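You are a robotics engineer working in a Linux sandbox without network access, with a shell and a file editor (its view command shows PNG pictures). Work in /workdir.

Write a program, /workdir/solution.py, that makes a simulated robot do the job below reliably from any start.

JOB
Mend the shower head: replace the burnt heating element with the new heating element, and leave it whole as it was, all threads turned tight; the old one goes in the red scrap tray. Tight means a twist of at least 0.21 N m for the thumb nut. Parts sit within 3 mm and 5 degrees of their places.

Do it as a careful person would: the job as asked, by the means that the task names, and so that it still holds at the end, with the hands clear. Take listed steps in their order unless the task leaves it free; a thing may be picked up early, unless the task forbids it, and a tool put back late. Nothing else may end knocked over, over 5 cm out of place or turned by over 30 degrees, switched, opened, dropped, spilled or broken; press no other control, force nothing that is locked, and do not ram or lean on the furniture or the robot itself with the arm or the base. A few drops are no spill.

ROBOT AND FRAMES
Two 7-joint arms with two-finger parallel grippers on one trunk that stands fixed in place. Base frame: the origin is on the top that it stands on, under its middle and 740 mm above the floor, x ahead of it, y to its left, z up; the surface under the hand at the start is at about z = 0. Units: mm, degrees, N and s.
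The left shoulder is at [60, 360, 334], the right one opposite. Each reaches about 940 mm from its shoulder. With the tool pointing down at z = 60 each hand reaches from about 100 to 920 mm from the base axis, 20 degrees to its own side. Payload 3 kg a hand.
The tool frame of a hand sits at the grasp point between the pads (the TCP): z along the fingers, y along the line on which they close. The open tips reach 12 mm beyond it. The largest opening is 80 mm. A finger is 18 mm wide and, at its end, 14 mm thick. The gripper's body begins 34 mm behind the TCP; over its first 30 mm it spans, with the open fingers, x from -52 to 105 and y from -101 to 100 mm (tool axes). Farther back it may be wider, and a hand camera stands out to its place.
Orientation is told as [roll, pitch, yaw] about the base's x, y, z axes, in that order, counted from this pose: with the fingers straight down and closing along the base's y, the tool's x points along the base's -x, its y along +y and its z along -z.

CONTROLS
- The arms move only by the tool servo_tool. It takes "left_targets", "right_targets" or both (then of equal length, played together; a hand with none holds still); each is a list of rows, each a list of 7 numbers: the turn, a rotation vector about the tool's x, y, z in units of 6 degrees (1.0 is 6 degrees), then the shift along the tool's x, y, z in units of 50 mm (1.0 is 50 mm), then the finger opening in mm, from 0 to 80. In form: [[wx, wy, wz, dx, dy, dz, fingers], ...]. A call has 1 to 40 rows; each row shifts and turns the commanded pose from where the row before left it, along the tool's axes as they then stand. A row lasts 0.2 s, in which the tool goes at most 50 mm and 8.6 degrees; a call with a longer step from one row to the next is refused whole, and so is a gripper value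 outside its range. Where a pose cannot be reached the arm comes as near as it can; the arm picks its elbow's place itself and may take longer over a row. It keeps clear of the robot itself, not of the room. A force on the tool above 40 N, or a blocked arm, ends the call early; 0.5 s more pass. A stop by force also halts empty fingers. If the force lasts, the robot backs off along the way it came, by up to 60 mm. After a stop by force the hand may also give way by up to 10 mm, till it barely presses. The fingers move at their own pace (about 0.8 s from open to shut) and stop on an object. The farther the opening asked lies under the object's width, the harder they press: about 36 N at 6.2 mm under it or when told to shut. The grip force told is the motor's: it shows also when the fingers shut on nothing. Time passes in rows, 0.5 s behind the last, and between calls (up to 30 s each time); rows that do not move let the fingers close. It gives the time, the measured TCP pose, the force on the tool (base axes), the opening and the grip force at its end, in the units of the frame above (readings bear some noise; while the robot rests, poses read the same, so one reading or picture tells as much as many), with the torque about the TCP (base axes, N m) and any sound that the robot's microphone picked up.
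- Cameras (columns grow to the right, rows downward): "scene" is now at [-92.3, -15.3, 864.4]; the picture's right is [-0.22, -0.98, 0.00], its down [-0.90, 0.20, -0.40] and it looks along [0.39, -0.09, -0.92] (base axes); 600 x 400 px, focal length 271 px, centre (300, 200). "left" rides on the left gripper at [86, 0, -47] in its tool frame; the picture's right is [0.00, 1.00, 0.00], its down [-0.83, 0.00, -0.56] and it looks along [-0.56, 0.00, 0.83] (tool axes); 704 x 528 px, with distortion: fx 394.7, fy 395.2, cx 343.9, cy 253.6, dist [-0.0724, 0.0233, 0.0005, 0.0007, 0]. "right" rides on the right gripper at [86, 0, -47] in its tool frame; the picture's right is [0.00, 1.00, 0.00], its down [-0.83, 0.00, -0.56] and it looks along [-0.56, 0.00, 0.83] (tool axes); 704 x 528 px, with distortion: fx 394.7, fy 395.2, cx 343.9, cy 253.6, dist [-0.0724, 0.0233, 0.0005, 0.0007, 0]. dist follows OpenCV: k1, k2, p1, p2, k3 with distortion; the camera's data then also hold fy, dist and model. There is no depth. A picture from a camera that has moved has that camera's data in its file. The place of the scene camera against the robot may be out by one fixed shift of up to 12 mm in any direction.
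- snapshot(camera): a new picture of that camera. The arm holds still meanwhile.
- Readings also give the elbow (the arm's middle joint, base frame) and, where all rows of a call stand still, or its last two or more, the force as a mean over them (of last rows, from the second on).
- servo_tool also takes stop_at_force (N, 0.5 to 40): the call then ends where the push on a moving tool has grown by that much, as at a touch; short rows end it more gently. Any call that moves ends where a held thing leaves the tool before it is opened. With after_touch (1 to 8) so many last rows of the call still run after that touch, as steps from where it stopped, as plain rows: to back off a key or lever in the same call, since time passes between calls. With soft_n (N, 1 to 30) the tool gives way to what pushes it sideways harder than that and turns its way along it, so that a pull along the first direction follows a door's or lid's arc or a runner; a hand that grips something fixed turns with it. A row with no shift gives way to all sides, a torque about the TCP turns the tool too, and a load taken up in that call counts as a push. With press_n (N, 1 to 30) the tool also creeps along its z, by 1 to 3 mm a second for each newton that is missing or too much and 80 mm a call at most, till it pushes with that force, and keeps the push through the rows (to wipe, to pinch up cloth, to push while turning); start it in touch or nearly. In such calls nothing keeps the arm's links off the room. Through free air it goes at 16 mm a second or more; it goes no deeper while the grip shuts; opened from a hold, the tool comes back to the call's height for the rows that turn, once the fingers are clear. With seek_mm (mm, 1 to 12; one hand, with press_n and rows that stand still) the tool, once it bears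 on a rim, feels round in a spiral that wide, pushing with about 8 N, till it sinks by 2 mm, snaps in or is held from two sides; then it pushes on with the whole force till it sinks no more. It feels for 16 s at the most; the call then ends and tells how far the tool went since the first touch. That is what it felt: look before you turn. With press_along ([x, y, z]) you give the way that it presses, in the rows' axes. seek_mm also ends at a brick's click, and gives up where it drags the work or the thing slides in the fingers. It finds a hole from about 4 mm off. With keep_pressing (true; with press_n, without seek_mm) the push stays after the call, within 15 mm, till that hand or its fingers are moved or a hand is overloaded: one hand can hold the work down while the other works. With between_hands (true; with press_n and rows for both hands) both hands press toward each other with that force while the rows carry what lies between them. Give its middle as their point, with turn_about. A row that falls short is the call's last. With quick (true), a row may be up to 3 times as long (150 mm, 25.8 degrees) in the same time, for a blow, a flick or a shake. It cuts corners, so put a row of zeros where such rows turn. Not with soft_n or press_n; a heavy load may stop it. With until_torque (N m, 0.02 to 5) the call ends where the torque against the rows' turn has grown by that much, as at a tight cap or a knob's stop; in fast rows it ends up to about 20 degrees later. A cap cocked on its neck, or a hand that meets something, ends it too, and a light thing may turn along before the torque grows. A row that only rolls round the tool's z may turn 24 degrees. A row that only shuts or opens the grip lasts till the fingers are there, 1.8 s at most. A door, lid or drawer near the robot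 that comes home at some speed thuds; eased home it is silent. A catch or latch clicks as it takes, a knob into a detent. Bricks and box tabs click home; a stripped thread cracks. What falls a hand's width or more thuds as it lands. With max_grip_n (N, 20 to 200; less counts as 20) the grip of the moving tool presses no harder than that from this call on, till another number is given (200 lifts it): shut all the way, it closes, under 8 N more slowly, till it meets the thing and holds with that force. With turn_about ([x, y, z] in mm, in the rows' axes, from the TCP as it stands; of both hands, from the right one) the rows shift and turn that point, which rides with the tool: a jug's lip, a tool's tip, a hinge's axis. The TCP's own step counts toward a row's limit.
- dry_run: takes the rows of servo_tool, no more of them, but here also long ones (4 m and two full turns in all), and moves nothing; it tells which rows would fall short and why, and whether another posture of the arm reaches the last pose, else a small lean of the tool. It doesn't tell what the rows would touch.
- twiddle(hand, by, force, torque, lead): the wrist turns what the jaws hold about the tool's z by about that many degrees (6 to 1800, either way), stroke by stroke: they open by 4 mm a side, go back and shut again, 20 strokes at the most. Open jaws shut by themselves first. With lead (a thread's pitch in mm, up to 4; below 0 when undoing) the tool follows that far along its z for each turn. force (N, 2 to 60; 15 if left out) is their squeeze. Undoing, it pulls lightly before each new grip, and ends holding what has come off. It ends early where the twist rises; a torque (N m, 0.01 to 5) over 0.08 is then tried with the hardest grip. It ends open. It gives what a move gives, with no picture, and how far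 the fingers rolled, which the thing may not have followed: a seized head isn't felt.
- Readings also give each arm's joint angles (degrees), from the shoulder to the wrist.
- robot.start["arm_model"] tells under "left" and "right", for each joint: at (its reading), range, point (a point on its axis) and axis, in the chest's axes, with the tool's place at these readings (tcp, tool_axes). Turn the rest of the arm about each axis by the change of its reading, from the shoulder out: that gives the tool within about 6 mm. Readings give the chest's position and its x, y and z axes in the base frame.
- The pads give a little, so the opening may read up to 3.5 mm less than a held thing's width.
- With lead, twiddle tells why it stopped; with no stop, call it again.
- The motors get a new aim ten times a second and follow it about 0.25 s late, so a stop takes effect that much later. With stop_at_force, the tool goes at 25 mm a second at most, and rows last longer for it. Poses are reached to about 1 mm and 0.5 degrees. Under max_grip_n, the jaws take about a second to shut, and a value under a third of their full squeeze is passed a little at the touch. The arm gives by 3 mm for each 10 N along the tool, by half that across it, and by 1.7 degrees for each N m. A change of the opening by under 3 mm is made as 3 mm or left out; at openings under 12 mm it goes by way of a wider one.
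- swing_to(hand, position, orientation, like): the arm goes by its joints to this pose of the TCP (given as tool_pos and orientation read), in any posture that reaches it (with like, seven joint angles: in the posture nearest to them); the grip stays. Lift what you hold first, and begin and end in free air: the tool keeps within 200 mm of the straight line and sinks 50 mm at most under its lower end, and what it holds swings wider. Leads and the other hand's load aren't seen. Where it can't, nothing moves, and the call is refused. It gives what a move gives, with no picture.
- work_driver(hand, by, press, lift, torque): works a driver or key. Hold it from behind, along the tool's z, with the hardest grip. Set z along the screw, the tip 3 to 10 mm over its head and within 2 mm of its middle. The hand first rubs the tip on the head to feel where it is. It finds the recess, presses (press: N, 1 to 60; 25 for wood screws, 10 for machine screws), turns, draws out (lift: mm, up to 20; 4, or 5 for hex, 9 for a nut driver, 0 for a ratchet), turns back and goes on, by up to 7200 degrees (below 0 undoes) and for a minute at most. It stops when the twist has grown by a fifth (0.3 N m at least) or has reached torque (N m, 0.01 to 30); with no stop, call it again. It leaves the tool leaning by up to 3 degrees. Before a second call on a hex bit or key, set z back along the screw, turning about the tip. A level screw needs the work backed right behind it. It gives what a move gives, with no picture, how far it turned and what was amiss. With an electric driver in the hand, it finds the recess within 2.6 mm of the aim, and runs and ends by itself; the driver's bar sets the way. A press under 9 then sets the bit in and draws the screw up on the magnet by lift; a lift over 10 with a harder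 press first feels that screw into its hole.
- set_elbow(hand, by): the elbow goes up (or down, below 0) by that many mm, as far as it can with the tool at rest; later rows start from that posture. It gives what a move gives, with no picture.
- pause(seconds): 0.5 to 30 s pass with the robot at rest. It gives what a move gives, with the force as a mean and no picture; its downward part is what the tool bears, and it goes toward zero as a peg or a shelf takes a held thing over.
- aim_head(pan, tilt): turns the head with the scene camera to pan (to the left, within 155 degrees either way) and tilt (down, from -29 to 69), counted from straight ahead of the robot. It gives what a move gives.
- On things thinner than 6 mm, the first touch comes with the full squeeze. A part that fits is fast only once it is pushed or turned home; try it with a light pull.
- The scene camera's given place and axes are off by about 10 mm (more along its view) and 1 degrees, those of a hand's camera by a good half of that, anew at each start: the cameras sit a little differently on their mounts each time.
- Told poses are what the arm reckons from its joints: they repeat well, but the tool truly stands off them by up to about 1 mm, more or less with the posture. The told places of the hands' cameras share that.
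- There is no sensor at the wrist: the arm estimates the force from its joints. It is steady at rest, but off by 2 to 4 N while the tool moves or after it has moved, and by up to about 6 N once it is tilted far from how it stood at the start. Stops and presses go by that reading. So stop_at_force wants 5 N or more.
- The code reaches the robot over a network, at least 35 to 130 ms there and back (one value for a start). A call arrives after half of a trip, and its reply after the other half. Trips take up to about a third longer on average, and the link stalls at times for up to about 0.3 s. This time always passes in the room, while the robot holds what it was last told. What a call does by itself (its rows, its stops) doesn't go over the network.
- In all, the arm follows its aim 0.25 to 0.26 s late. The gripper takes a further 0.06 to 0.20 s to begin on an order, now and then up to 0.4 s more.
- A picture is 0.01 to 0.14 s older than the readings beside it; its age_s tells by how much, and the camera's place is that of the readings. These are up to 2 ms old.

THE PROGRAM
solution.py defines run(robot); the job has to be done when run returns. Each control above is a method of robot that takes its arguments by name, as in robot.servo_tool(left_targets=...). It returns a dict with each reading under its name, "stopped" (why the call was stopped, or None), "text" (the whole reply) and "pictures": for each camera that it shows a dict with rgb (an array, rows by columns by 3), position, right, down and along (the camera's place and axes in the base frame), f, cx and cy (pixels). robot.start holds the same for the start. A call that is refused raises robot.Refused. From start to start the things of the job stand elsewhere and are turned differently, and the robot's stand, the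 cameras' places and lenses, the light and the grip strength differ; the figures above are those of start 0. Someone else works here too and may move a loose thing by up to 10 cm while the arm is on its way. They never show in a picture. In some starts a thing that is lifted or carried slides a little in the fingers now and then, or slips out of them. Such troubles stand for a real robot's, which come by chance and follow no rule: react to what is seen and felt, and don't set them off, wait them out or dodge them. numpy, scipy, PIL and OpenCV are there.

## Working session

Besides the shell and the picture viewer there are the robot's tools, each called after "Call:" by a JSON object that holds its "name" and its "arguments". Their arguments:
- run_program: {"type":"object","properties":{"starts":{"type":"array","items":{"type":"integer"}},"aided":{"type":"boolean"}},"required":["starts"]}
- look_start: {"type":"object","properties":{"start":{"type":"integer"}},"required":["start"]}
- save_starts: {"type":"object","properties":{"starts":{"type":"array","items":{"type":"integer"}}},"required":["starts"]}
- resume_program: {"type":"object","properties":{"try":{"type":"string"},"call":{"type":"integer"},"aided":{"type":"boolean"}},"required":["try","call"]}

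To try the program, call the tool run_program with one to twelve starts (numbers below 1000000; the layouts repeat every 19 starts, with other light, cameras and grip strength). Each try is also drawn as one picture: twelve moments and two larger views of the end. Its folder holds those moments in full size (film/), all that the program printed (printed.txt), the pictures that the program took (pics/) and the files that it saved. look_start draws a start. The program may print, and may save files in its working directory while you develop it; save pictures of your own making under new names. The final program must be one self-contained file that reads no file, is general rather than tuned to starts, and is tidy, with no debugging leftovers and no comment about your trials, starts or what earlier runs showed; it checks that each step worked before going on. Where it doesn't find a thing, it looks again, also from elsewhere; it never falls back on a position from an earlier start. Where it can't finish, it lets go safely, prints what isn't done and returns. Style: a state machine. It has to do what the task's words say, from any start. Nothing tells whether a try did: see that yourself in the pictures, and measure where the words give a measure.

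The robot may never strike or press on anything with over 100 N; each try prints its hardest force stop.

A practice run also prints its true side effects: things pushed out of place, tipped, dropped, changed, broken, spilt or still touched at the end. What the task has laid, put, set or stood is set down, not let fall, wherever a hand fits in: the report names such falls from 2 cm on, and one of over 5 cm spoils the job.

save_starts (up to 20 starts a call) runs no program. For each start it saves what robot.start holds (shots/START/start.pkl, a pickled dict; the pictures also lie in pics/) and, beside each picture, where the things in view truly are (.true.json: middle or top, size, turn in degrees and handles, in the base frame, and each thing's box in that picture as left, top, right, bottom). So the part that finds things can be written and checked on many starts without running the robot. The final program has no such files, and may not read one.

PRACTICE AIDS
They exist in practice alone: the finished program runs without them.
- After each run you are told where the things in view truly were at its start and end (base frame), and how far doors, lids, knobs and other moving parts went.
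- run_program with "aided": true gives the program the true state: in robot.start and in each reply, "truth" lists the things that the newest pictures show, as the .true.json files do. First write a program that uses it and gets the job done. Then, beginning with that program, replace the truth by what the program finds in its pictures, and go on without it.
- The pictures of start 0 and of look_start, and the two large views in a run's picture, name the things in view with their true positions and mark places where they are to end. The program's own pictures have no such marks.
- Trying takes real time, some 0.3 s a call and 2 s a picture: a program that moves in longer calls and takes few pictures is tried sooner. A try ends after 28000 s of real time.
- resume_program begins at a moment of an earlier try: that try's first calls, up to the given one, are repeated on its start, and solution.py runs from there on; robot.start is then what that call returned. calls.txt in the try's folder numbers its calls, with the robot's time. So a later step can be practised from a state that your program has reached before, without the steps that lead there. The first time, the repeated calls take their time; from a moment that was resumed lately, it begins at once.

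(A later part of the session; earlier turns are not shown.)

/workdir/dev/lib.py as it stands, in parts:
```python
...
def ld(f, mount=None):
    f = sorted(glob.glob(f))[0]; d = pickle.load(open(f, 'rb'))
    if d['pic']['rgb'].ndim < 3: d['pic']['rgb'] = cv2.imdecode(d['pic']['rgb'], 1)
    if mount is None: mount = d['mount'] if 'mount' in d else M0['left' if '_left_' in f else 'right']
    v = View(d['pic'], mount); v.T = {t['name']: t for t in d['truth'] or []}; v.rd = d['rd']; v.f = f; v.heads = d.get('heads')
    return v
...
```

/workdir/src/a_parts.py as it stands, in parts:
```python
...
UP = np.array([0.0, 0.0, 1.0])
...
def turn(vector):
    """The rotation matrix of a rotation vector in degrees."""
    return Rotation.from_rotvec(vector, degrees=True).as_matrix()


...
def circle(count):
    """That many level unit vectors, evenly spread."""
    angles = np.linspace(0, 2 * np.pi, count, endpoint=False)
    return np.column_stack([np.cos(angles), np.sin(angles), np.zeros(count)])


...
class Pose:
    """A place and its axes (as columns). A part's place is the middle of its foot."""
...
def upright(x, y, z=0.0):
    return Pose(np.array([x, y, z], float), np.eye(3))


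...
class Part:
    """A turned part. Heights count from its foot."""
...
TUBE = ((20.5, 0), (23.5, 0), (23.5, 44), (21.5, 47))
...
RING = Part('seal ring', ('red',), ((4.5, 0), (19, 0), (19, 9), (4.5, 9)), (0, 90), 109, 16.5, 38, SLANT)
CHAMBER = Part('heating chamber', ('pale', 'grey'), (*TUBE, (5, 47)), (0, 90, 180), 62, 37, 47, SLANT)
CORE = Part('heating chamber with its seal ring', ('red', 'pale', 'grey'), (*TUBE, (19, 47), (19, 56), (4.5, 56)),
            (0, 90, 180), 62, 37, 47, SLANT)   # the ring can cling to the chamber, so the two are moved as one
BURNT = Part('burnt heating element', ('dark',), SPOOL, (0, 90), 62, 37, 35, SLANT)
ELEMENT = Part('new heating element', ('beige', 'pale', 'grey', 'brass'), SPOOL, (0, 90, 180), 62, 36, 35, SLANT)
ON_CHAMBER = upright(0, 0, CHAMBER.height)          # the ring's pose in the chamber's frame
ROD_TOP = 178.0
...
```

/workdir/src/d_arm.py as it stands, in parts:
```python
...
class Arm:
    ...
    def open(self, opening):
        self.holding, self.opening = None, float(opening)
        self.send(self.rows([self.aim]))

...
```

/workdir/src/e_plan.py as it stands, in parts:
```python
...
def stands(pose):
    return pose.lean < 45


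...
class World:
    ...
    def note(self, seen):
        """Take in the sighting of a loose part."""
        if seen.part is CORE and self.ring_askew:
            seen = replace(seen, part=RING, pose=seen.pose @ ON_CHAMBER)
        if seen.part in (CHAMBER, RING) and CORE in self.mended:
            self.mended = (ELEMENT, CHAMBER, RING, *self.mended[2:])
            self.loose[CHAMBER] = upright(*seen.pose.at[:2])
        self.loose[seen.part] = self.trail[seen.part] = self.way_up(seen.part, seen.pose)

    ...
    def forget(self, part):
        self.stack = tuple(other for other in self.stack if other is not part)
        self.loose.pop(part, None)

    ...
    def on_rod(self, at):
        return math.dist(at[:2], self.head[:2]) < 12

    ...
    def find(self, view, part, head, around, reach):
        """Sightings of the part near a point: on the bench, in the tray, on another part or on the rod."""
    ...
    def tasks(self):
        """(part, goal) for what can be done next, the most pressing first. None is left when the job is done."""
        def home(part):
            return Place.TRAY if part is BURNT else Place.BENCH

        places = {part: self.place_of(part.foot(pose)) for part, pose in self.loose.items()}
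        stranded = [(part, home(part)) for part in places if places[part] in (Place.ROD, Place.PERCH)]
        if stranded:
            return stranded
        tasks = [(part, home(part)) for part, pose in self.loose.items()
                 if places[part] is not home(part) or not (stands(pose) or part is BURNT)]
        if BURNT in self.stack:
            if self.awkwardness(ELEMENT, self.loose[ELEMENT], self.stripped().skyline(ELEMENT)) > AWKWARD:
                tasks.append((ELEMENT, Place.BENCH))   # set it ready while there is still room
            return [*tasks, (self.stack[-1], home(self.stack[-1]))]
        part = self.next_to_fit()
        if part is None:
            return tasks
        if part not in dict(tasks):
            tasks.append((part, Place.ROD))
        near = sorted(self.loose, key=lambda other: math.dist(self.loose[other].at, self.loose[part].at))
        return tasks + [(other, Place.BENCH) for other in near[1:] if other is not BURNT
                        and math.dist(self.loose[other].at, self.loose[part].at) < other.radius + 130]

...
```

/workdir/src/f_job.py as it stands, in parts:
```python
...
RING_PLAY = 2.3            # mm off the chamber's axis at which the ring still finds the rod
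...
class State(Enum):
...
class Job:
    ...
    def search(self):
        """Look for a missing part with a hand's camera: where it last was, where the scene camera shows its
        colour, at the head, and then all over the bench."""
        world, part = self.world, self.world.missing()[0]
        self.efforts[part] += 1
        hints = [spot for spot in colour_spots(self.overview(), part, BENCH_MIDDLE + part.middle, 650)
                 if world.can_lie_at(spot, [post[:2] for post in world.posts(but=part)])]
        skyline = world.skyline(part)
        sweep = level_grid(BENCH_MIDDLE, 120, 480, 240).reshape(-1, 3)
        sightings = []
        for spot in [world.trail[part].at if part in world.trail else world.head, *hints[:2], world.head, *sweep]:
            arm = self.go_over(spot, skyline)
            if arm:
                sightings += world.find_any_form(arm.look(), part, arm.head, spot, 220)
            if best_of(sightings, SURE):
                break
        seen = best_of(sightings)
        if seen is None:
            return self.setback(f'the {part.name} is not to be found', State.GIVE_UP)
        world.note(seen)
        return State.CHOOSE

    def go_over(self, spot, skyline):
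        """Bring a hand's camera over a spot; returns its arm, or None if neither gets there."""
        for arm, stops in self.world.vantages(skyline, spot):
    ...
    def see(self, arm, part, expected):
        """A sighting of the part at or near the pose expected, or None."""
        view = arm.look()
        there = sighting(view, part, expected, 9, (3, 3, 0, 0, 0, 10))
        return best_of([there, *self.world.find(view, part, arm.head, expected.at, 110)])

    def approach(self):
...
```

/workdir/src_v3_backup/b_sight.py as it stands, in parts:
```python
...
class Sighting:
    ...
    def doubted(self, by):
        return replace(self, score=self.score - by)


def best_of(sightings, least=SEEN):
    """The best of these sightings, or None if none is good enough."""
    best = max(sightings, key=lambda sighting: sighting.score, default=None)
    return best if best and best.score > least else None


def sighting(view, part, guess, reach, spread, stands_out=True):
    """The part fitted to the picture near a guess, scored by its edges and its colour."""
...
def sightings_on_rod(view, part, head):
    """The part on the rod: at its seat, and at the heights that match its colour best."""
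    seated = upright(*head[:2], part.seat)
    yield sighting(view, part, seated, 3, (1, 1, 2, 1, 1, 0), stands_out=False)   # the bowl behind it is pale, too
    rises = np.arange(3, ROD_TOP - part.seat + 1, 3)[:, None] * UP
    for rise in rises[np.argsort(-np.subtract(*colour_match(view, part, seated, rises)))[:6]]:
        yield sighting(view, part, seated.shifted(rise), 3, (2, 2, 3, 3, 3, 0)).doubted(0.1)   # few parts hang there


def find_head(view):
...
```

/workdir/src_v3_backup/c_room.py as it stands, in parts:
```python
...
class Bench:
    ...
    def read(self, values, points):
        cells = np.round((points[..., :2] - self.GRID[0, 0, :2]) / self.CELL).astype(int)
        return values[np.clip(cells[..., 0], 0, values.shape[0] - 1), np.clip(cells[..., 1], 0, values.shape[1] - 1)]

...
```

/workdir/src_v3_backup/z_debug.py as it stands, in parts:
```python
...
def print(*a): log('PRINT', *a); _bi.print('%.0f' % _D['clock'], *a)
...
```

```bash
cd /workdir; python - <<'E'
def sub(p,a,b):
    s=open(p).read(); assert s.count(a)==1,(p,a,s.count(a)); open(p,'w').write(s.replace(a,b))
sub('src/a_parts.py',"BURNT = Part(","WALL = replace(CHAMBER, profile=TUBE[1:3])   # what shows of the chamber round its ring\nBURNT = Part(")
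B='src/b_sight.py'
sub(B,'''    """The part on the rod: at its seat, and at the heights that match its colour best."""''','''    """The part on the rod: at its seat, at the heights that match its colour best, or hanging on the tip."""''')
sub(B,'''.doubted(0.1)   # few parts hang there

''','''.doubted(0.1)   # few parts stop there
    for lean, side in product((25, 50), circle(8)) if part is RING else ():
        axes = turn(lean * np.cross(UP, side))
        yield sighting(view, part, Pose(head + (ROD_TOP - 5) * UP, axes), 5, (3, 3, 3, 15, 15, 15)).doubted(0.1)


def ring_offset(view, core):
    """How far the ring lies off the axis of the chamber that stands near that pose."""
    return math.dist(*(sighting(view, part, pose, 5, (3, 3, 0, 0, 0, 0)).pose.at[:2]
                       for part, pose in ((WALL, core), (RING, core @ ON_CHAMBER))))

''')
P='src/e_plan.py'
sub(P,"""            self.mended = (ELEMENT, CHAMBER, RING, *self.mended[2:])
""","""            self.forget(CORE)
            self.mended = (ELEMENT, CHAMBER, RING, *self.mended[2:])
""")
sub(P,"""        if stranded:
            return stranded
""","""        if stranded:
            return [max(stranded, key=lambda task: self.loose[task[0]].at[2])]   # the uppermost
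""")
J='src/f_job.py'
sub(J,"""        return best_of([there, *self.world.find(view, part, arm.head, expected.at, 110)])
""","""        seen = best_of([there, *self.world.find(view, part, arm.head, expected.at, 110)])
        if seen and part is CORE and stands(seen.pose) and not self.world.on_rod(seen.pose.at):
            self.world.ring_askew |= ring_offset(view, seen.pose) > RING_PLAY
        return seen
""")
sub(J,"""        world.note(seen)
        pose = world.loose[part]
""","""        world.note(seen)
        if part not in world.loose:   # it has become two parts
            return State.CHOOSE
        pose = world.loose[part]
""")
E
python - <<'E'
import sys,re; sys.path.insert(0,'/workdir/dev')
from lib import *
import time
out=[]
for f in sorted(glob.glob('/workdir/runs/0[6-8]*_start*/my*_let_go_heating-chamber-with*.pkl')):
    v=ld(f); c,r=v.T.get('heating chamber'),v.T.get('seal ring')
    if not c or not r or c['tilt']>3 or r['tilt']>3 or c['centre'][2]>30 or abs(r['centre'][2]-52)>2: continue
    s=sighting(v,CORE,upright(*(np.array(c['centre'][:2])+[2,-2])),9,(3,3,0,0,0,10))
    out.append((round(ring_offset(v,s.pose),1),round(math.dist(c['centre'][:2],r['centre'][:2]),1)))
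print(len(out),sorted(out)[-8:])
for n in ('028','031','042','046','037'):
    v=ld('/workdir/runs/087_start104/my%s_*'%n); t=time.time()
    S=sorted(sightings_on_rod(v,RING,np.array([219.3,40.6,0])),key=lambda s:-s.score)
    print(n,[(s.pose(RING.middle).round(1),round(s.pose.lean),round(s.score,2)) for s in S[:3]],round(time.time()-t,1))
# false hangers where the ring is properly seated or elsewhere
worst=[]
for f in sorted(glob.glob('/workdir/runs/08[67]_start*/my*_let_go_heating-chamber*.pkl'))+sorted(glob.glob('/workdir/runs/0[5-8]*_start*/my*_let_go_seal*.pkl')):
    v=ld(f); r=v.T.get('seal ring')
    if not r or abs(r['centre'][2]-113.5)>2 or not v.heads: continue
    S=list(sightings_on_rod(v,RING,v.heads['_right_' in f])); worst.append((round(S[0].score,2),round(max(s.score for s in S[7:]),2)))
print(worst)
E
```

```text
89 [(3.0, 2.8), (3.1, 3.2), (3.4, 3.0), (3.6, 2.8), (4.2, 4.5), (4.8, 13.0), (4.9, 3.6), (5.8, 0.0)]
028 [(array([218. ,  36.8, 175.3]), 54, np.float64(1.07)), (array([217. ,  34.1, 176.8]), 28, np.float64(0.67)), (array([218. ,  34.9, 177.3]), 23, np.float64(0.6))] 0.2
031 [(array([218. ,  36.8, 175.3]), 55, np.float64(1.07)), (array([217.2,  34.9, 176.6]), 22, np.float64(0.88)), (array([218. ,  34.6, 177.1]), 23, np.float64(0.86))] 0.2
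042 [(array([218. ,  37.5, 175.5]), 55, np.float64(0.9)), (array([216.4,  33.1, 176.3]), 49, np.float64(0.51)), (array([217.7,  35.4, 175.9]), 51, np.float64(0.49))] 0.2
046 [(array([217.9,  36.6, 175.3]), 55, np.float64(1.08)), (array([217.9,  34.5, 176.8]), 24, np.float64(0.87)), (array([217. ,  34.7, 176.7]), 22, np.float64(0.85))] 0.3
037 [(array([227.4,  45.2, 175.7]), 49, np.float64(0.38)), (array([222.4,  45.8, 176. ]), 53, np.float64(0.37)), (array([217.3,  38.7, 113.6]), 0, np.float64(0.3))] 0.2
[(np.float64(0.98), np.float64(0.44)), (np.float64(0.9), np.float64(0.46)), (np.float64(0.95), np.float64(0.52)), (np.float64(0.98), np.float64(0.42)), (np.float64(0.9), np.float64(0.39)), (np.float64(0.99), np.float64(0.4)), (np.float64(0.95), np.float64(0.46)), (np.float64(0.97), np.float64(0.44)), (np.float64(0.91), np.float64(0.43)), (np.float64(0.92), np.float64(0.49)), (np.float64(0.89), np.float64(0.43)), (np.float64(1.02), np.float64(0.49)), (np.float64(0.91), np.float64(0.42)), (np.float64(0.87), np.float64(0.43)), (np.float64(0.93), np.float64(0.47)), (np.float64(1.06), np.float64(0.48)), (np.float64(0.97), np.float64(0.49)), (np.float64(0.95), np.float64(0.45)), (np.float64(1.02), np.float64(0.56)), (np.float64(0.96), np.float64(0.46)), (np.float64(1.0), np.float64(0.53)), (np.float64(1.01), np.float64(0.5)), (np.float64(0.98), np.float64(0.47)), (np.float64(0.96), np.float64(0.51)), (np.float64(0.95), np.float64(0.47)), (np.float64(0.99), np.float64(0.5)), (np.float64(1.03), np.float64(0.56)), (np.float64(0.93), np.float64(0.46)), (np.float64(1.04), np.float64(0.44))]
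```

```bash
cd /workdir; ls; ls src dev; cat build.sh; wc -l src/*; ls runs | tail -20
```

```text
__pycache__
build.sh
dev
pics
runs
shots
solution.py
src
src_v1
src_v2
src_v3_backup
start0
view
dev:
apperr.py
audit.py
base.py
cal0.py
cal1.py
coil.pk
coil0.py
coil1.py
coil2.py
dead.py
dots.pk
drop.py
drop2.py
e1.py
e10.py
e11.py
e12.py
e13.py
e14.py
e15.py
e16.py
e17.py
e18.py
e19.py
e2.py
e3.py
e4.py
e5.py
e6.py
e7.py
e8.py
e9.py
final_v1.py
final_v2.py
fits.py
fk.py
inner.py
kin.py
land.py
lg
lib.py
m.py
mv
nut.py
p_grips.py
p_grips2.py
p_pipe.py
p_tips.py
p_wheel.py
pg
resume.py
rig.py
scores.py
shell.py
st.py
sub.py
t1.py
t10.py
t11.py
t2.py
t3.py
t4.py
t5.py
t6.py
t7.py
t8.py
t9.py
tr.py
unwrap.py
x_drop.py
x_reach.py
x_rest.py
x_stats.py

src:
a_parts.py
b_sight.py
c_room.py
d_arm.py
e_plan.py
f_job.py
z_debug.py
#!/bin/sh
cd /workdir
if [ "$1" = final ]; then cat src/[a-y]_*.py > solution.py; else cat src/[a-z]_*.py $1 > solution.py; fi
python -m py_compile solution.py && wc -l solution.py
  162 src/a_parts.py
  360 src/b_sight.py
  109 src/c_room.py
  214 src/d_arm.py
  424 src/e_plan.py
  433 src/f_job.py
  104 src/z_debug.py
 1806 total
086_start141
086_start142
086_start143
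086_start144
086_start145
086_start146
086_start147
086_start148
086_start149
086_start150
086_start151
086_start152
087_start1
087_start104
087_start125
087_start146
087_start150
087_start16
087_start51
087_start9
```

```bash
cd /workdir; cat src/a_parts.py src/b_sight.py
```

```text
"""Mend the shower head: take it apart, swap the heating element, build it up again."""
import math
from collections import Counter
from contextlib import suppress
from copy import copy
from dataclasses import dataclass, replace
from enum import Enum, auto
from functools import cached_property
from itertools import product

import cv2
import numpy as np
from scipy.optimize import least_squares
from scipy.spatial.transform import Rotation

UP = np.array([0.0, 0.0, 1.0])
LEVEL = 1 - UP
BENCH_MIDDLE = np.array([250.0, 0.0, 0.0])


# --------------------------------------------------------------------------- geometry

def turn(vector):
    """The rotation matrix of a rotation vector in degrees."""
    return Rotation.from_rotvec(vector, degrees=True).as_matrix()


def rotation_vector(axes):
    return Rotation.from_matrix(axes).as_rotvec(degrees=True)


def circle(count):
    """That many level unit vectors, evenly spread."""
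    angles = np.linspace(0, 2 * np.pi, count, endpoint=False)
    return np.column_stack([np.cos(angles), np.sin(angles), np.zeros(count)])


def unit(vector):
    return vector / np.maximum(np.linalg.norm(vector, axis=-1, keepdims=True), 1e-9)


@dataclass(eq=False)
class Pose:
    """A place and its axes (as columns). A part's place is the middle of its foot."""
    at: np.ndarray
    axes: np.ndarray

    def __call__(self, points):
        return self.at + np.asarray(points) @ self.axes.T

    def __matmul__(self, other):
        return Pose(self(other.at), self.axes @ other.axes)

    def inverse(self):
        return Pose(-self.at @ self.axes, self.axes.T)

    def shifted(self, by):
        return Pose(self.at + by, self.axes)

    @property
    def lean(self):
        """Degrees between its z axis and the vertical."""
        return math.degrees(math.acos(np.clip(self.axes[2, 2], -1, 1)))


def upright(x, y, z=0.0):
    return Pose(np.array([x, y, z], float), np.eye(3))


# --------------------------------------------------------------------------- the parts

@dataclass(frozen=True)
class Part:
    """A turned part. Heights count from its foot."""
    name: str
    colours: tuple
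    profile: tuple   # outline as (radius, height) corners, from the hole in its foot to the hole in its top
    leans: tuple     # the angles to the vertical at which it can come to rest
    seat: float      # height of its foot above the bench when it sits in the head
    hold: float      # height of the grasp point
    width: float     # width at the grasp point
    tilt: float      # the hand's tilt at the head: a part deep on the rod needs the palm out of the way

    @property
    def radius(self):
        return max(radius for radius, _ in self.profile)

    @property
    def height(self):
        return self.profile[-1][1]

    @property
    def middle(self):
        return self.height / 2 * UP

    @cached_property
    def corners(self):
        """Points on the circles that the profile's corners draw."""
        return np.vstack([radius * circle(40) + height * UP for radius, height in self.profile])

    @property
    def reversible(self):
        """Whether either way up will do."""
        return 180 not in self.leans

    @property
    def wide(self):
        """Whether the fingers can span only its hub."""
        return self.width < self.radius

    @property
    def symmetric(self):
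        """Whether it looks the same either way up."""
        return {(radius, self.height - height) for radius, height in self.profile} == set(self.profile)

    def overturned(self, pose):
        return pose @ Pose(self.height * UP, turn([180, 0, 0]))

    def bottom(self, pose):
        """The height of its lowest point at that pose."""
        return pose(self.corners)[:, 2].min()

    def foot(self, pose):
        """The point under its middle on which it rests at that pose."""
        return pose(self.middle) * LEVEL + self.bottom(pose) * UP

    def resting(self, at, lean=0.0, heading=0.0):
        """Its pose with the middle above `at` and resting at that level, the top leaning toward `heading`."""
        axes = turn(heading * UP) @ turn([0, lean, 0])
        pose = Pose(at - axes @ self.middle, axes)
        return pose.shifted((at[2] - self.bottom(pose)) * UP)


SLANT = 47.0
TUBE = ((20.5, 0), (23.5, 0), (23.5, 44), (21.5, 47))
SPOOL = ((4.7, 0), (17.5, 0), (17.5, 4), (15.5, 4), (15.5, 38), (17.5, 38), (17.5, 42), (4.7, 42))
CAP = Part('end cap', ('blue',), ((4.2, 0), (10, 0), (10, 10.3), (10, 14.3), (0, 17.8)), (0, 90, 141, 180),
           166, 14, 20, 0)
NUT = Part('thumb nut', ('brass',), ((4.8, 0), (15.6, 0), (15.6, 11.8), (4.8, 11.8)), (0, 90, 180),
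           152, 13.7, 31, 0)
SPRAY = Part('spray head', ('pale',), ((53, 0), (56, 0), (56, 44), (51, 50.5), (14, 50.5), (14, 64), (5, 64)),
             (0, 90, 180), 88, 64.2, 28, 0)
FILTER = Part('filter screen', ('blue',), ((5.2, 0), (40, 0), (40, 3), (12, 3), (12, 16), (5.2, 16)),
              (0, 180), 118, 19.3, 24, SLANT)
RING = Part('seal ring', ('red',), ((4.5, 0), (19, 0), (19, 9), (4.5, 9)), (0, 90), 109, 16.5, 38, SLANT)
CHAMBER = Part('heating chamber', ('pale', 'grey'), (*TUBE, (5, 47)), (0, 90, 180), 62, 37, 47, SLANT)
CORE = Part('heating chamber with its seal ring', ('red', 'pale', 'grey'), (*TUBE, (19, 47), (19, 56), (4.5, 56)),
            (0, 90, 180), 62, 37, 47, SLANT)   # the ring can cling to the chamber, so the two are moved as one
WALL = replace(CHAMBER, profile=TUBE[1:3])   # what shows of the chamber round its ring
BURNT = Part('burnt heating element', ('dark',), SPOOL, (0, 90), 62, 37, 35, SLANT)
ELEMENT = Part('new heating element', ('beige', 'pale', 'grey', 'brass'), SPOOL, (0, 90, 180), 62, 36, 35, SLANT)

ON_CHAMBER = upright(0, 0, CHAMBER.height)          # the ring's pose in the chamber's frame
ROD_TOP = 178.0
BOWL_RADIUS, BOWL_RIM = 56.0, 88.0
PIPE_LENGTH, PIPE_RADIUS, PIPE_TOP = 122.0, 16.0, 64.0   # it runs from the head's axis to the back of the bench
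FLANGE_RADIUS, FLANGE_TOP = 33.0, 14.0
THREAD_PITCH, THREAD_START = 1.25, 160.0            # the nut's foot meets the thread at that height
TIGHT = 0.21                                        # N m
TRAY_SIZE, TRAY_RIM, TRAY_FLOOR = (100.0, 120.0), 28.0, 4.0
NOZZLE_RADII = np.array([22.0, 29.0, 36.0, 43.0])   # circles of nozzles on the spray head
NOZZLE_LEVEL = 50.5                                 # their height above its foot

# --------------------------------------------------------------------------- seeing

SEEN = 0.62       # the least score of a sighting
SEEN_AFAR = 0.7   # the same for the scene camera, whose few pixels match by chance more often
SURE = 0.95       # a sighting with this score ends a search


class View:
    """One picture with its camera; `mount` corrects the told camera pose (degrees, mm)."""

    def __init__(self, picture, mount=np.zeros(6)):
        self.rgb = np.asarray(picture['rgb'])
        axes = np.array([picture['right'], picture['down'], picture['along']], float).T
        self.told = Pose(np.array(picture['position'], float), Rotation.from_matrix(axes).as_matrix())
        self.focal = np.array([picture['f'], picture.get('fy', picture['f'])], float)
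        self.centre = np.array([picture['cx'], picture['cy']], float)
        self.bend = np.array(picture.get('dist', np.zeros(5)), float)
        self.lab = cv2.GaussianBlur(cv2.cvtColor(self.rgb.astype(np.float32) / 255, cv2.COLOR_RGB2Lab), (0, 0), 0.8)
        self.remount(mount)

    def remount(self, mount):
        self.camera = self.told @ Pose(mount[3:], turn(mount[:3]))

    def pixels(self, points):
        """Where points show in the picture; far outside it for points out of sight."""
        local = self.camera.inverse()(points)
        flat = local[..., :2] / np.maximum(local[..., 2:], 1.0)
        x, y = flat[..., 0], flat[..., 1]
        square = x * x + y * y
        k1, k2, p1, p2, k3 = self.bend
        radial = 1 + square * (k1 + square * (k2 + square * k3))
        bent = np.stack([x * radial + 2 * p1 * x * y + p2 * (square + 2 * x * x),
                         y * radial + 2 * p2 * x * y + p1 * (square + 2 * y * y)], -1)
        return np.where((square < 3)[..., None], bent * self.focal + self.centre, -1e4)

    def sights(self, pixels):
        """The lines of sight through pixels, in the camera's axes."""
        lens = np.array([[self.focal[0], 0, self.centre[0]], [0, self.focal[1], self.centre[1]], [0, 0, 1]])
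        flat = cv2.undistortPoints(np.asarray(pixels, float).reshape(-1, 1, 2), lens, self.bend).reshape(-1, 2)
        return np.column_stack([flat, np.ones(len(flat))])

    def inside(self, pixels):
        return np.all((pixels > 2) & (pixels < np.array(self.rgb.shape[1::-1]) - 3), axis=-1)

    @staticmethod
    def sample(image, pixels):
        """The image at a two-dimensional array of pixels."""
        return cv2.remap(image, pixels.astype(np.float32), None, cv2.INTER_LINEAR, borderMode=cv2.BORDER_REPLICATE)

    def contrast(self, pixels, normals):
        """How much the colour changes across edges that lie at these pixels."""
        step = self.sample(self.lab, pixels + normals) - self.sample(self.lab, pixels - normals)
        return np.linalg.norm(step, axis=-1)

    def pixel_size(self, point):
        return np.linalg.norm(point - self.camera.at) / self.focal[0]

    @cached_property
    def colours(self):
        """A mask for each colour, judged against the mat so that light and colour cast drop out."""
        log = np.log(cv2.GaussianBlur(self.rgb.astype(np.float32), (0, 0), 0.7) + 8)
        tint = np.dstack([log[..., 0] - log[..., 1], log[..., 2] - log[..., 1], log[..., 1]])
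        bench = self.pixels(level_grid(np.array([225.0, 0, 0]), 225, 600, 8)).reshape(-1, 2)
        bench = bench[self.inside(bench)]
        seen = self.sample(tint, bench[None])[0] if len(bench) > 100 else tint[::8, ::8].reshape(-1, 3)
        green = -seen[:, 0] - seen[:, 1]
        red, blue, light = np.moveaxis(tint - np.median(seen[green >= np.percentile(green, 55)], axis=0), -1, 0)
        plain = (red > 0.08) & (red < 0.6) & (red + blue > 0.17) & (blue - red < 0.3)
        pale = (red > 0.05) & (red < 0.6) & (red + blue + 0.4 * light > 0.25) & (blue - red < 0.3) & (light > 0.1)
        pale |= self.rgb.min(axis=2) > 215   # overexposed, it has no tint left
        masks = dict(mat=(red + blue < 0.15) & (red < 0.2) & (blue - red < 0.3) & (light > -1.2) & ~pale,
                     blue=blue - red > 0.45,
                     red=(red > 0.8) & (blue > -0.6),
                     brass=(red - blue > 0.6) & (blue < -0.25),
                     beige=(red > 0.11) & (red - blue > 0.12) & (light > -0.5),
                     pale=pale,
                     grey=plain & (light < 0.4),
                     dark=plain & (light < -0.25))
        return {name: mask.astype(np.float32) for name, mask in masks.items()}

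    def shows(self, colours, points):
        """For a two-dimensional array of points: 1 where they show one of these colours, else 0."""
        pixels = self.pixels(points)
        return np.max([self.sample(self.colours[colour], pixels) for colour in colours], axis=0) * self.inside(pixels)


def level_grid(middle, reach_x, reach_y, step):
    """A level grid of points round `middle`, indexed by x and then y."""
    xs, ys = np.meshgrid(np.arange(-reach_x, reach_x + 1e-6, step), np.arange(-reach_y, reach_y + 1e-6, step),
                         indexing='ij')
    return middle + np.dstack([xs, ys, np.zeros_like(xs)])


def disc(radius):
    """A round mask with that radius in cells."""
    span = np.arange(-math.ceil(radius), math.ceil(radius) + 1)
    return (np.hypot(span[:, None], span) <= radius + 0.3).astype(np.uint8)


def on_plane(camera, sights, plane):
    """Where lines of sight meet the xy plane of a pose, in that pose's x and y."""
    eye = plane.inverse() @ camera
    ways = sights @ eye.axes.T
    return eye.at[:2] - ways[:, :2] * (eye.at[2] / ways[:, 2:])


def visible_edges(part, eye):
    """Points and directions of the edges of a part that show from `eye`, all in the part's frame."""
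    circles = part.corners[np.any(part.corners * LEVEL, axis=1)]
    points, ways = [circles], [unit(np.cross(UP, circles))]
    distance, bearing = math.hypot(*eye[:2]), math.atan2(eye[1], eye[0])
    for (radius, low), (radius_above, high) in zip(part.profile, part.profile[1:]):
        if high == low:
            continue
        level_with_eye = radius + (radius_above - radius) * (eye[2] - low) / (high - low)
        if abs(level_with_eye) < distance:   # the side has an outline
            for angle in bearing + np.array([-1, 1]) * math.acos(level_with_eye / distance):
                outward = np.array([math.cos(angle), math.sin(angle), 0])
                ends = radius * outward + low * UP, radius_above * outward + high * UP
                points.append(np.linspace(*ends, int(math.dist(*ends) / min(3, part.radius / 8)) + 2)[1:-1])
                ways.append(np.tile(unit(ends[1] - ends[0]), (len(points[-1]), 1)))
    points, ways = np.vstack(points), np.vstack(ways)
    radii, heights = np.array(part.profile, float).T
    path = points[:, None] + unit(eye - points)[:, None] * np.geomspace(1.5, 80, 14)[:, None]
    body = np.interp(path[..., 2], heights + 1e-3 * np.arange(len(heights)), radii, left=0, right=0)
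    shows = ~np.any(np.hypot(path[..., 0], path[..., 1]) < body - 0.25, axis=1)
    return points[shows], ways[shows]


def nudged(part, pose, change):
    """The pose shifted by change[:3] and turned about the part's middle by change[3:]."""
    axes = turn(change[3:]) @ pose.axes
    return Pose(pose(part.middle) + change[:3] - axes @ part.middle, axes)


def drawn_edges(view, part, pose):
    """The part's edge points that lie in the picture, with their pixels and normals there."""
    points, ways = visible_edges(part, pose.inverse()(view.camera.at))
    pixels = view.pixels(pose(points))
    along = unit(view.pixels(pose(points + 0.3 * ways)) - pixels)
    keep = view.inside(pixels)
    return points[keep], pixels[keep], along[keep, ::-1] * [1, -1]


def slide_to_edges(view, part, pose, reach):
    """The pose shifted sideways, by up to `reach`, to where its edges meet most contrast."""
    points, _, normals = drawn_edges(view, part, pose)
    if len(points) < 20:
        return pose
    pixel = view.pixel_size(pose.at)
    step = max(0.7, 1.5 * pixel, reach / 12)
    shifts = level_grid(np.zeros(3), step * (reach // step), step * (reach // step), step).reshape(-1, 3)
    contrast = view.contrast(view.pixels(pose(points) + shifts[:, None]), 0.8 * step / pixel * normals)
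    return pose.shifted(shifts[np.argmax(np.mean(contrast / (contrast + 8), axis=1))])


def fit_edges(view, part, pose, spread):
    """Fit the pose to the picture's edges, as far as `spread` (mm, degrees) lets each of its six
    coordinates move. Returns the pose and the share of the part's edges that were found."""
    spread = np.maximum(np.asarray(spread, float), 1e-3)
    change, share = np.zeros(6), 0.0
    for window in np.round(np.geomspace(max(4, 1.5 / view.pixel_size(pose.at)), 2, 6)):
        points, pixels, normals = drawn_edges(view, part, nudged(part, pose, change))
        if len(points) < 20:
            return pose, 0.0
        offsets = np.arange(-window, window + 0.1, 0.25)
        contrast = view.contrast(pixels[:, None] + offsets[:, None] * normals[:, None], normals[:, None])
        best = contrast.argmax(axis=1)
        miss = offsets[best]
        found = (contrast.max(axis=1) > 3) & (np.abs(miss) < window)
        share = np.sum(found & (np.abs(miss) < 1.3)) / (len(found) + 25)   # a few edges fit by chance
        slopes = np.column_stack([
            np.sum((view.pixels(nudged(part, pose, change + 0.1 * way)(points)) - pixels) * normals, axis=1) / 0.1
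            for way in np.eye(6)])
        step = np.zeros(6)
        for _ in range(4):
            weight = 0.1 * found / (1 + ((miss - slopes @ step) / (window / 3)) ** 2) ** 2
            step = np.linalg.solve(slopes.T @ (weight[:, None] * slopes) + np.diag(spread ** -2),
                                   slopes.T @ (weight * miss) - change / spread ** 2)
        change += step
    return nudged(part, pose, change), share


def colour_match(view, part, pose, shifts=np.zeros((1, 3))):
    """For each shift of the pose: the share of the part's colours within its outline, and just outside it."""
    corners, middle = pose(part.corners), pose(part.middle)
    outline = corners[np.argmax(view.pixels(corners) @ circle(24)[:, :2].T, axis=0)]
    spokes = np.vstack([outline, (outline + np.roll(outline, 1, axis=0)) / 2]) - middle
    return [view.shows(part.colours, middle + shifts[:, None] + np.vstack([s * spokes for s in scales])).mean(axis=1)
            for scales in ((0.5, 0.7, 0.88), (1.12, 1.3))]


def colour_spots(view, part, around, reach):
    """Points at the level of `around` where a patch of the part's colour and size shows, the best first."""
    cell, radius = 2.0, part.radius
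    grid = level_grid(around, reach + radius + 10, reach + radius + 10, cell)
    shows = view.shows(part.colours, grid)
    inner, outer = (cv2.filter2D(shows, -1, disc(r / cell).astype(np.float32)) for r in (radius, radius + 9))
    area, ring_area = disc(radius / cell).sum(), disc((radius + 9) / cell).sum() - disc(radius / cell).sum()
    score = inner / area - (outer - inner) / ring_area
    peaks = (score >= cv2.dilate(score, disc(radius / cell))) & (score > 0.2)
    spots = []
    for spot in grid[peaks][np.argsort(-score[peaks])]:
        if np.linalg.norm(spot - around) <= reach and all(np.linalg.norm(spot - s) > radius for s in spots):
            spots.append(spot)
    return spots


@dataclass
class Sighting:
    part: Part
    pose: Pose
    score: float

    def doubted(self, by):
        return replace(self, score=self.score - by)


def best_of(sightings, least=SEEN):
    """The best of these sightings, or None if none is good enough."""
    best = max(sightings, key=lambda sighting: sighting.score, default=None)
    return best if best and best.score > least else None


def sighting(view, part, guess, reach, spread, stands_out=True):
    """The part fitted to the picture near a guess, scored by its edges and its colour."""
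    pose, share = fit_edges(view, part, slide_to_edges(view, part, guess, reach), spread)
    within, outside = colour_match(view, part, pose)
    doubt = 0.15 * ('pale' in part.colours)             # much else in the room is pale
    doubt += 0.07 * (part is CAP and pose.lean < 45)    # this plain outline nearly fits the cap at any lean
    doubt += 0.5 * (part is CORE and colour_match(view, RING, pose @ ON_CHAMBER)[0][0] < 0.5)   # its ring is gone
    nozzles = part is SPRAY and find_nozzles(view, pose, 3)   # they show in glare and in shade alike
    doubt -= 0.4 * bool(nozzles and math.dist(nozzles[0].at, pose.at) < 3)
    return Sighting(part, pose, share + 0.5 * (within[0] - outside[0] * stands_out) - doubt)


def sightings_at(view, part, spot):
    """The part resting at the level of `spot` and near it: one sighting for each of its leans."""
    shifts = level_grid(np.zeros(3), part.radius, part.radius, part.radius / 6).reshape(-1, 3)
    for lean in (0, 90) if part.symmetric else part.leans:
        guesses = []
        for heading in range(0, 180 if part.symmetric else 360, 15) if lean % 180 else [0]:
            pose = part.resting(spot, lean, heading)
            match = np.subtract(*colour_match(view, part, pose, shifts))
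            guesses.append((match.max(), pose.shifted(shifts[match.argmax()])))
        guesses.sort(key=lambda guess: -guess[0])
        fits = [sighting(view, part, pose, 5, (3, 3, 0, 0, 0, 15)) for _, pose in guesses[:6]]
        yield max(fits, key=lambda fit: fit.score)


def sightings_on_rod(view, part, head):
    """The part on the rod: at its seat, at the heights that match its colour best, or hanging on the tip."""
    seated = upright(*head[:2], part.seat)
    yield sighting(view, part, seated, 3, (1, 1, 2, 1, 1, 0), stands_out=False)   # the bowl behind it is pale, too
    rises = np.arange(3, ROD_TOP - part.seat + 1, 3)[:, None] * UP
    for rise in rises[np.argsort(-np.subtract(*colour_match(view, part, seated, rises)))[:6]]:
        yield sighting(view, part, seated.shifted(rise), 3, (2, 2, 3, 3, 3, 0)).doubted(0.1)   # few parts stop there
    for lean, side in product((25, 50), circle(8)) if part is RING else ():
        axes = turn(lean * np.cross(UP, side))
        yield sighting(view, part, Pose(head + (ROD_TOP - 5) * UP, axes), 5, (3, 3, 3, 15, 15, 15)).doubted(0.1)


def ring_offset(view, core):
    """How far the ring lies off the axis of the chamber that stands near that pose."""
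    return math.dist(*(sighting(view, part, pose, 5, (3, 3, 0, 0, 0, 0)).pose.at[:2]
                       for part, pose in ((WALL, core), (RING, core @ ON_CHAMBER))))


def find_head(view):
    """Where the axis of the whole shower head meets the bench, from its blue cap on the pale spray head; or None."""
    best, most = None, 0.25
    for spot in colour_spots(view, CAP, BENCH_MIDDLE + (CAP.seat + CAP.height - 4) * UP, 450)[:4]:
        spray = slide_to_edges(view, SPRAY, upright(*spot[:2], SPRAY.seat), 12)
        spray, share = fit_edges(view, SPRAY, spray, (3, 3, 0, 0, 0, 0))
        share *= view.shows(SPRAY.colours, spray(NOZZLE_RADII[1:, None, None] * circle(12) + NOZZLE_LEVEL * UP)).mean()
        if share > most:
            best, most = spray.at * LEVEL, share
    return best


def find_standing(view, part, reach):
    """A sighting of a part that stands upright on the bench, in a picture from afar; or None."""
    spots = colour_spots(view, part, BENCH_MIDDLE + part.middle, reach)
    return best_of((sighting(view, part, upright(*spot[:2]), 12, (3, 3, 0, 0, 0, 0)) for spot in spots[:8]), SEEN_AFAR)


def is_bare(view, at, radius):
    """Whether nothing but the mat shows round a point."""
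    return view.shows(['mat'], at + np.linspace(0, radius, 6)[:, None, None] * circle(12)).mean() > 0.93


def find_tray(view, around, reach):
    """The pose of the scrap tray, from the red patch of its size, or None."""
    cell = 2.0
    grid = level_grid(around * [1, 1, 0] + TRAY_RIM * UP, reach + 100, reach + 100, cell)
    red = cv2.morphologyEx((view.shows(['red'], grid) > 0.5).astype(np.uint8), cv2.MORPH_OPEN, disc(2))
    best, least = None, 24.0
    for outline in cv2.findContours(red, cv2.RETR_EXTERNAL, cv2.CHAIN_APPROX_SIMPLE)[0]:
        corners = cv2.boxPoints(cv2.minAreaRect(grid[outline[:, 0, 1], outline[:, 0, 0], :2].astype(np.float32)))
        short, long = sorted(np.diff(corners[:3].astype(float), axis=0), key=np.linalg.norm)
        misfit = np.abs(np.linalg.norm([short, long], axis=1) - TRAY_SIZE).max()
        if misfit < least:
            best = Pose(np.append(corners.mean(axis=0), 0), turn(math.degrees(math.atan2(*short[::-1])) * UP))
            least = misfit
    return best


def nozzle_misses(camera, sights, spray):
    """How far the nozzles seen lie off their circles on a spray head at that pose."""
    radii = np.linalg.norm(on_plane(camera, sights, spray @ upright(0, 0, NOZZLE_LEVEL)), axis=1)
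    return radii - NOZZLE_RADII[np.abs(radii[:, None] - NOZZLE_RADII).argmin(axis=1)]


def find_nozzles(view, guess, reach):
    """The spray head's pose from its nozzles, near `guess`, and the lines of sight to them; or None."""
    grey = view.rgb.astype(np.float32).mean(axis=2)
    ground = cv2.morphologyEx(grey, cv2.MORPH_CLOSE, np.ones((13, 13), np.uint8))
    _, _, sizes, middles = cv2.connectedComponentsWithStats(((grey < 0.72 * ground) & (ground > 50)).astype(np.uint8))
    middles = middles[(sizes[:, 4] >= 2) & (sizes[:, 2:4].max(axis=1) < 14)]
    if len(middles) < 40:
        return None
    sights = view.sights(middles)
    shifts = level_grid(np.zeros(3), reach, reach, 1.5).reshape(-1, 3)
    scores = []
    for rise in np.arange(-12, 12.1, 3):
        flat = on_plane(view.camera, sights, guess @ upright(0, 0, NOZZLE_LEVEL + rise))
        flat = flat[np.linalg.norm(flat, axis=1) < 45 + 1.5 * reach]
        radii = np.linalg.norm(flat - shifts[:, None, :2], axis=2)
        hits = np.exp(-np.abs(radii[..., None] - NOZZLE_RADII).min(axis=2) ** 2).sum(axis=1)
        scores.append((hits.max(), *(shifts[hits.argmax()] + rise * UP)))
    pose = guess @ upright(*max(scores)[1:])
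    for scale in (0.8, 0.25):
        near = sights[np.abs(nozzle_misses(view.camera, sights, pose)) < 3 * scale]
        if len(near) < 40:
            return None
        fit = least_squares(lambda change: np.append(nozzle_misses(view.camera, near, nudged(SPRAY, pose, change)),
                                                     change / 100), np.zeros(6), loss='cauchy', f_scale=scale)
        pose = nudged(SPRAY, pose, fit.x)
    near = sights[np.abs(nozzle_misses(view.camera, sights, pose)) < 0.35]
    return (pose, near) if len(near) >= 40 else None


def calibrate(sightings):
    """A hand camera's mounting error and the head's axis, from (view, spray head pose, lines of sight) of
    the seated spray head."""
    in_camera = [view.camera.inverse() @ pose for view, pose, _ in sightings]

    def misses(unknown):
        mount = Pose(unknown[3:6], turn(unknown[:3]))
        out = [unknown[:3] / 0.6, unknown[3:6] / 7]
        for (view, _, _), seen in zip(sightings, in_camera):
            spray = view.told @ mount @ seen
            out += [(spray(NOZZLE_LEVEL * UP) - [*unknown[6:], SPRAY.seat + NOZZLE_LEVEL]) / 0.4,
                    np.degrees(spray.axes[:2, 2]) / 0.15]
        return np.concatenate(out)

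    fit = least_squares(misses, np.append(np.zeros(6), sightings[0][1].at[:2]))
    return fit.x[:6], np.append(fit.x[6:], 0)
```

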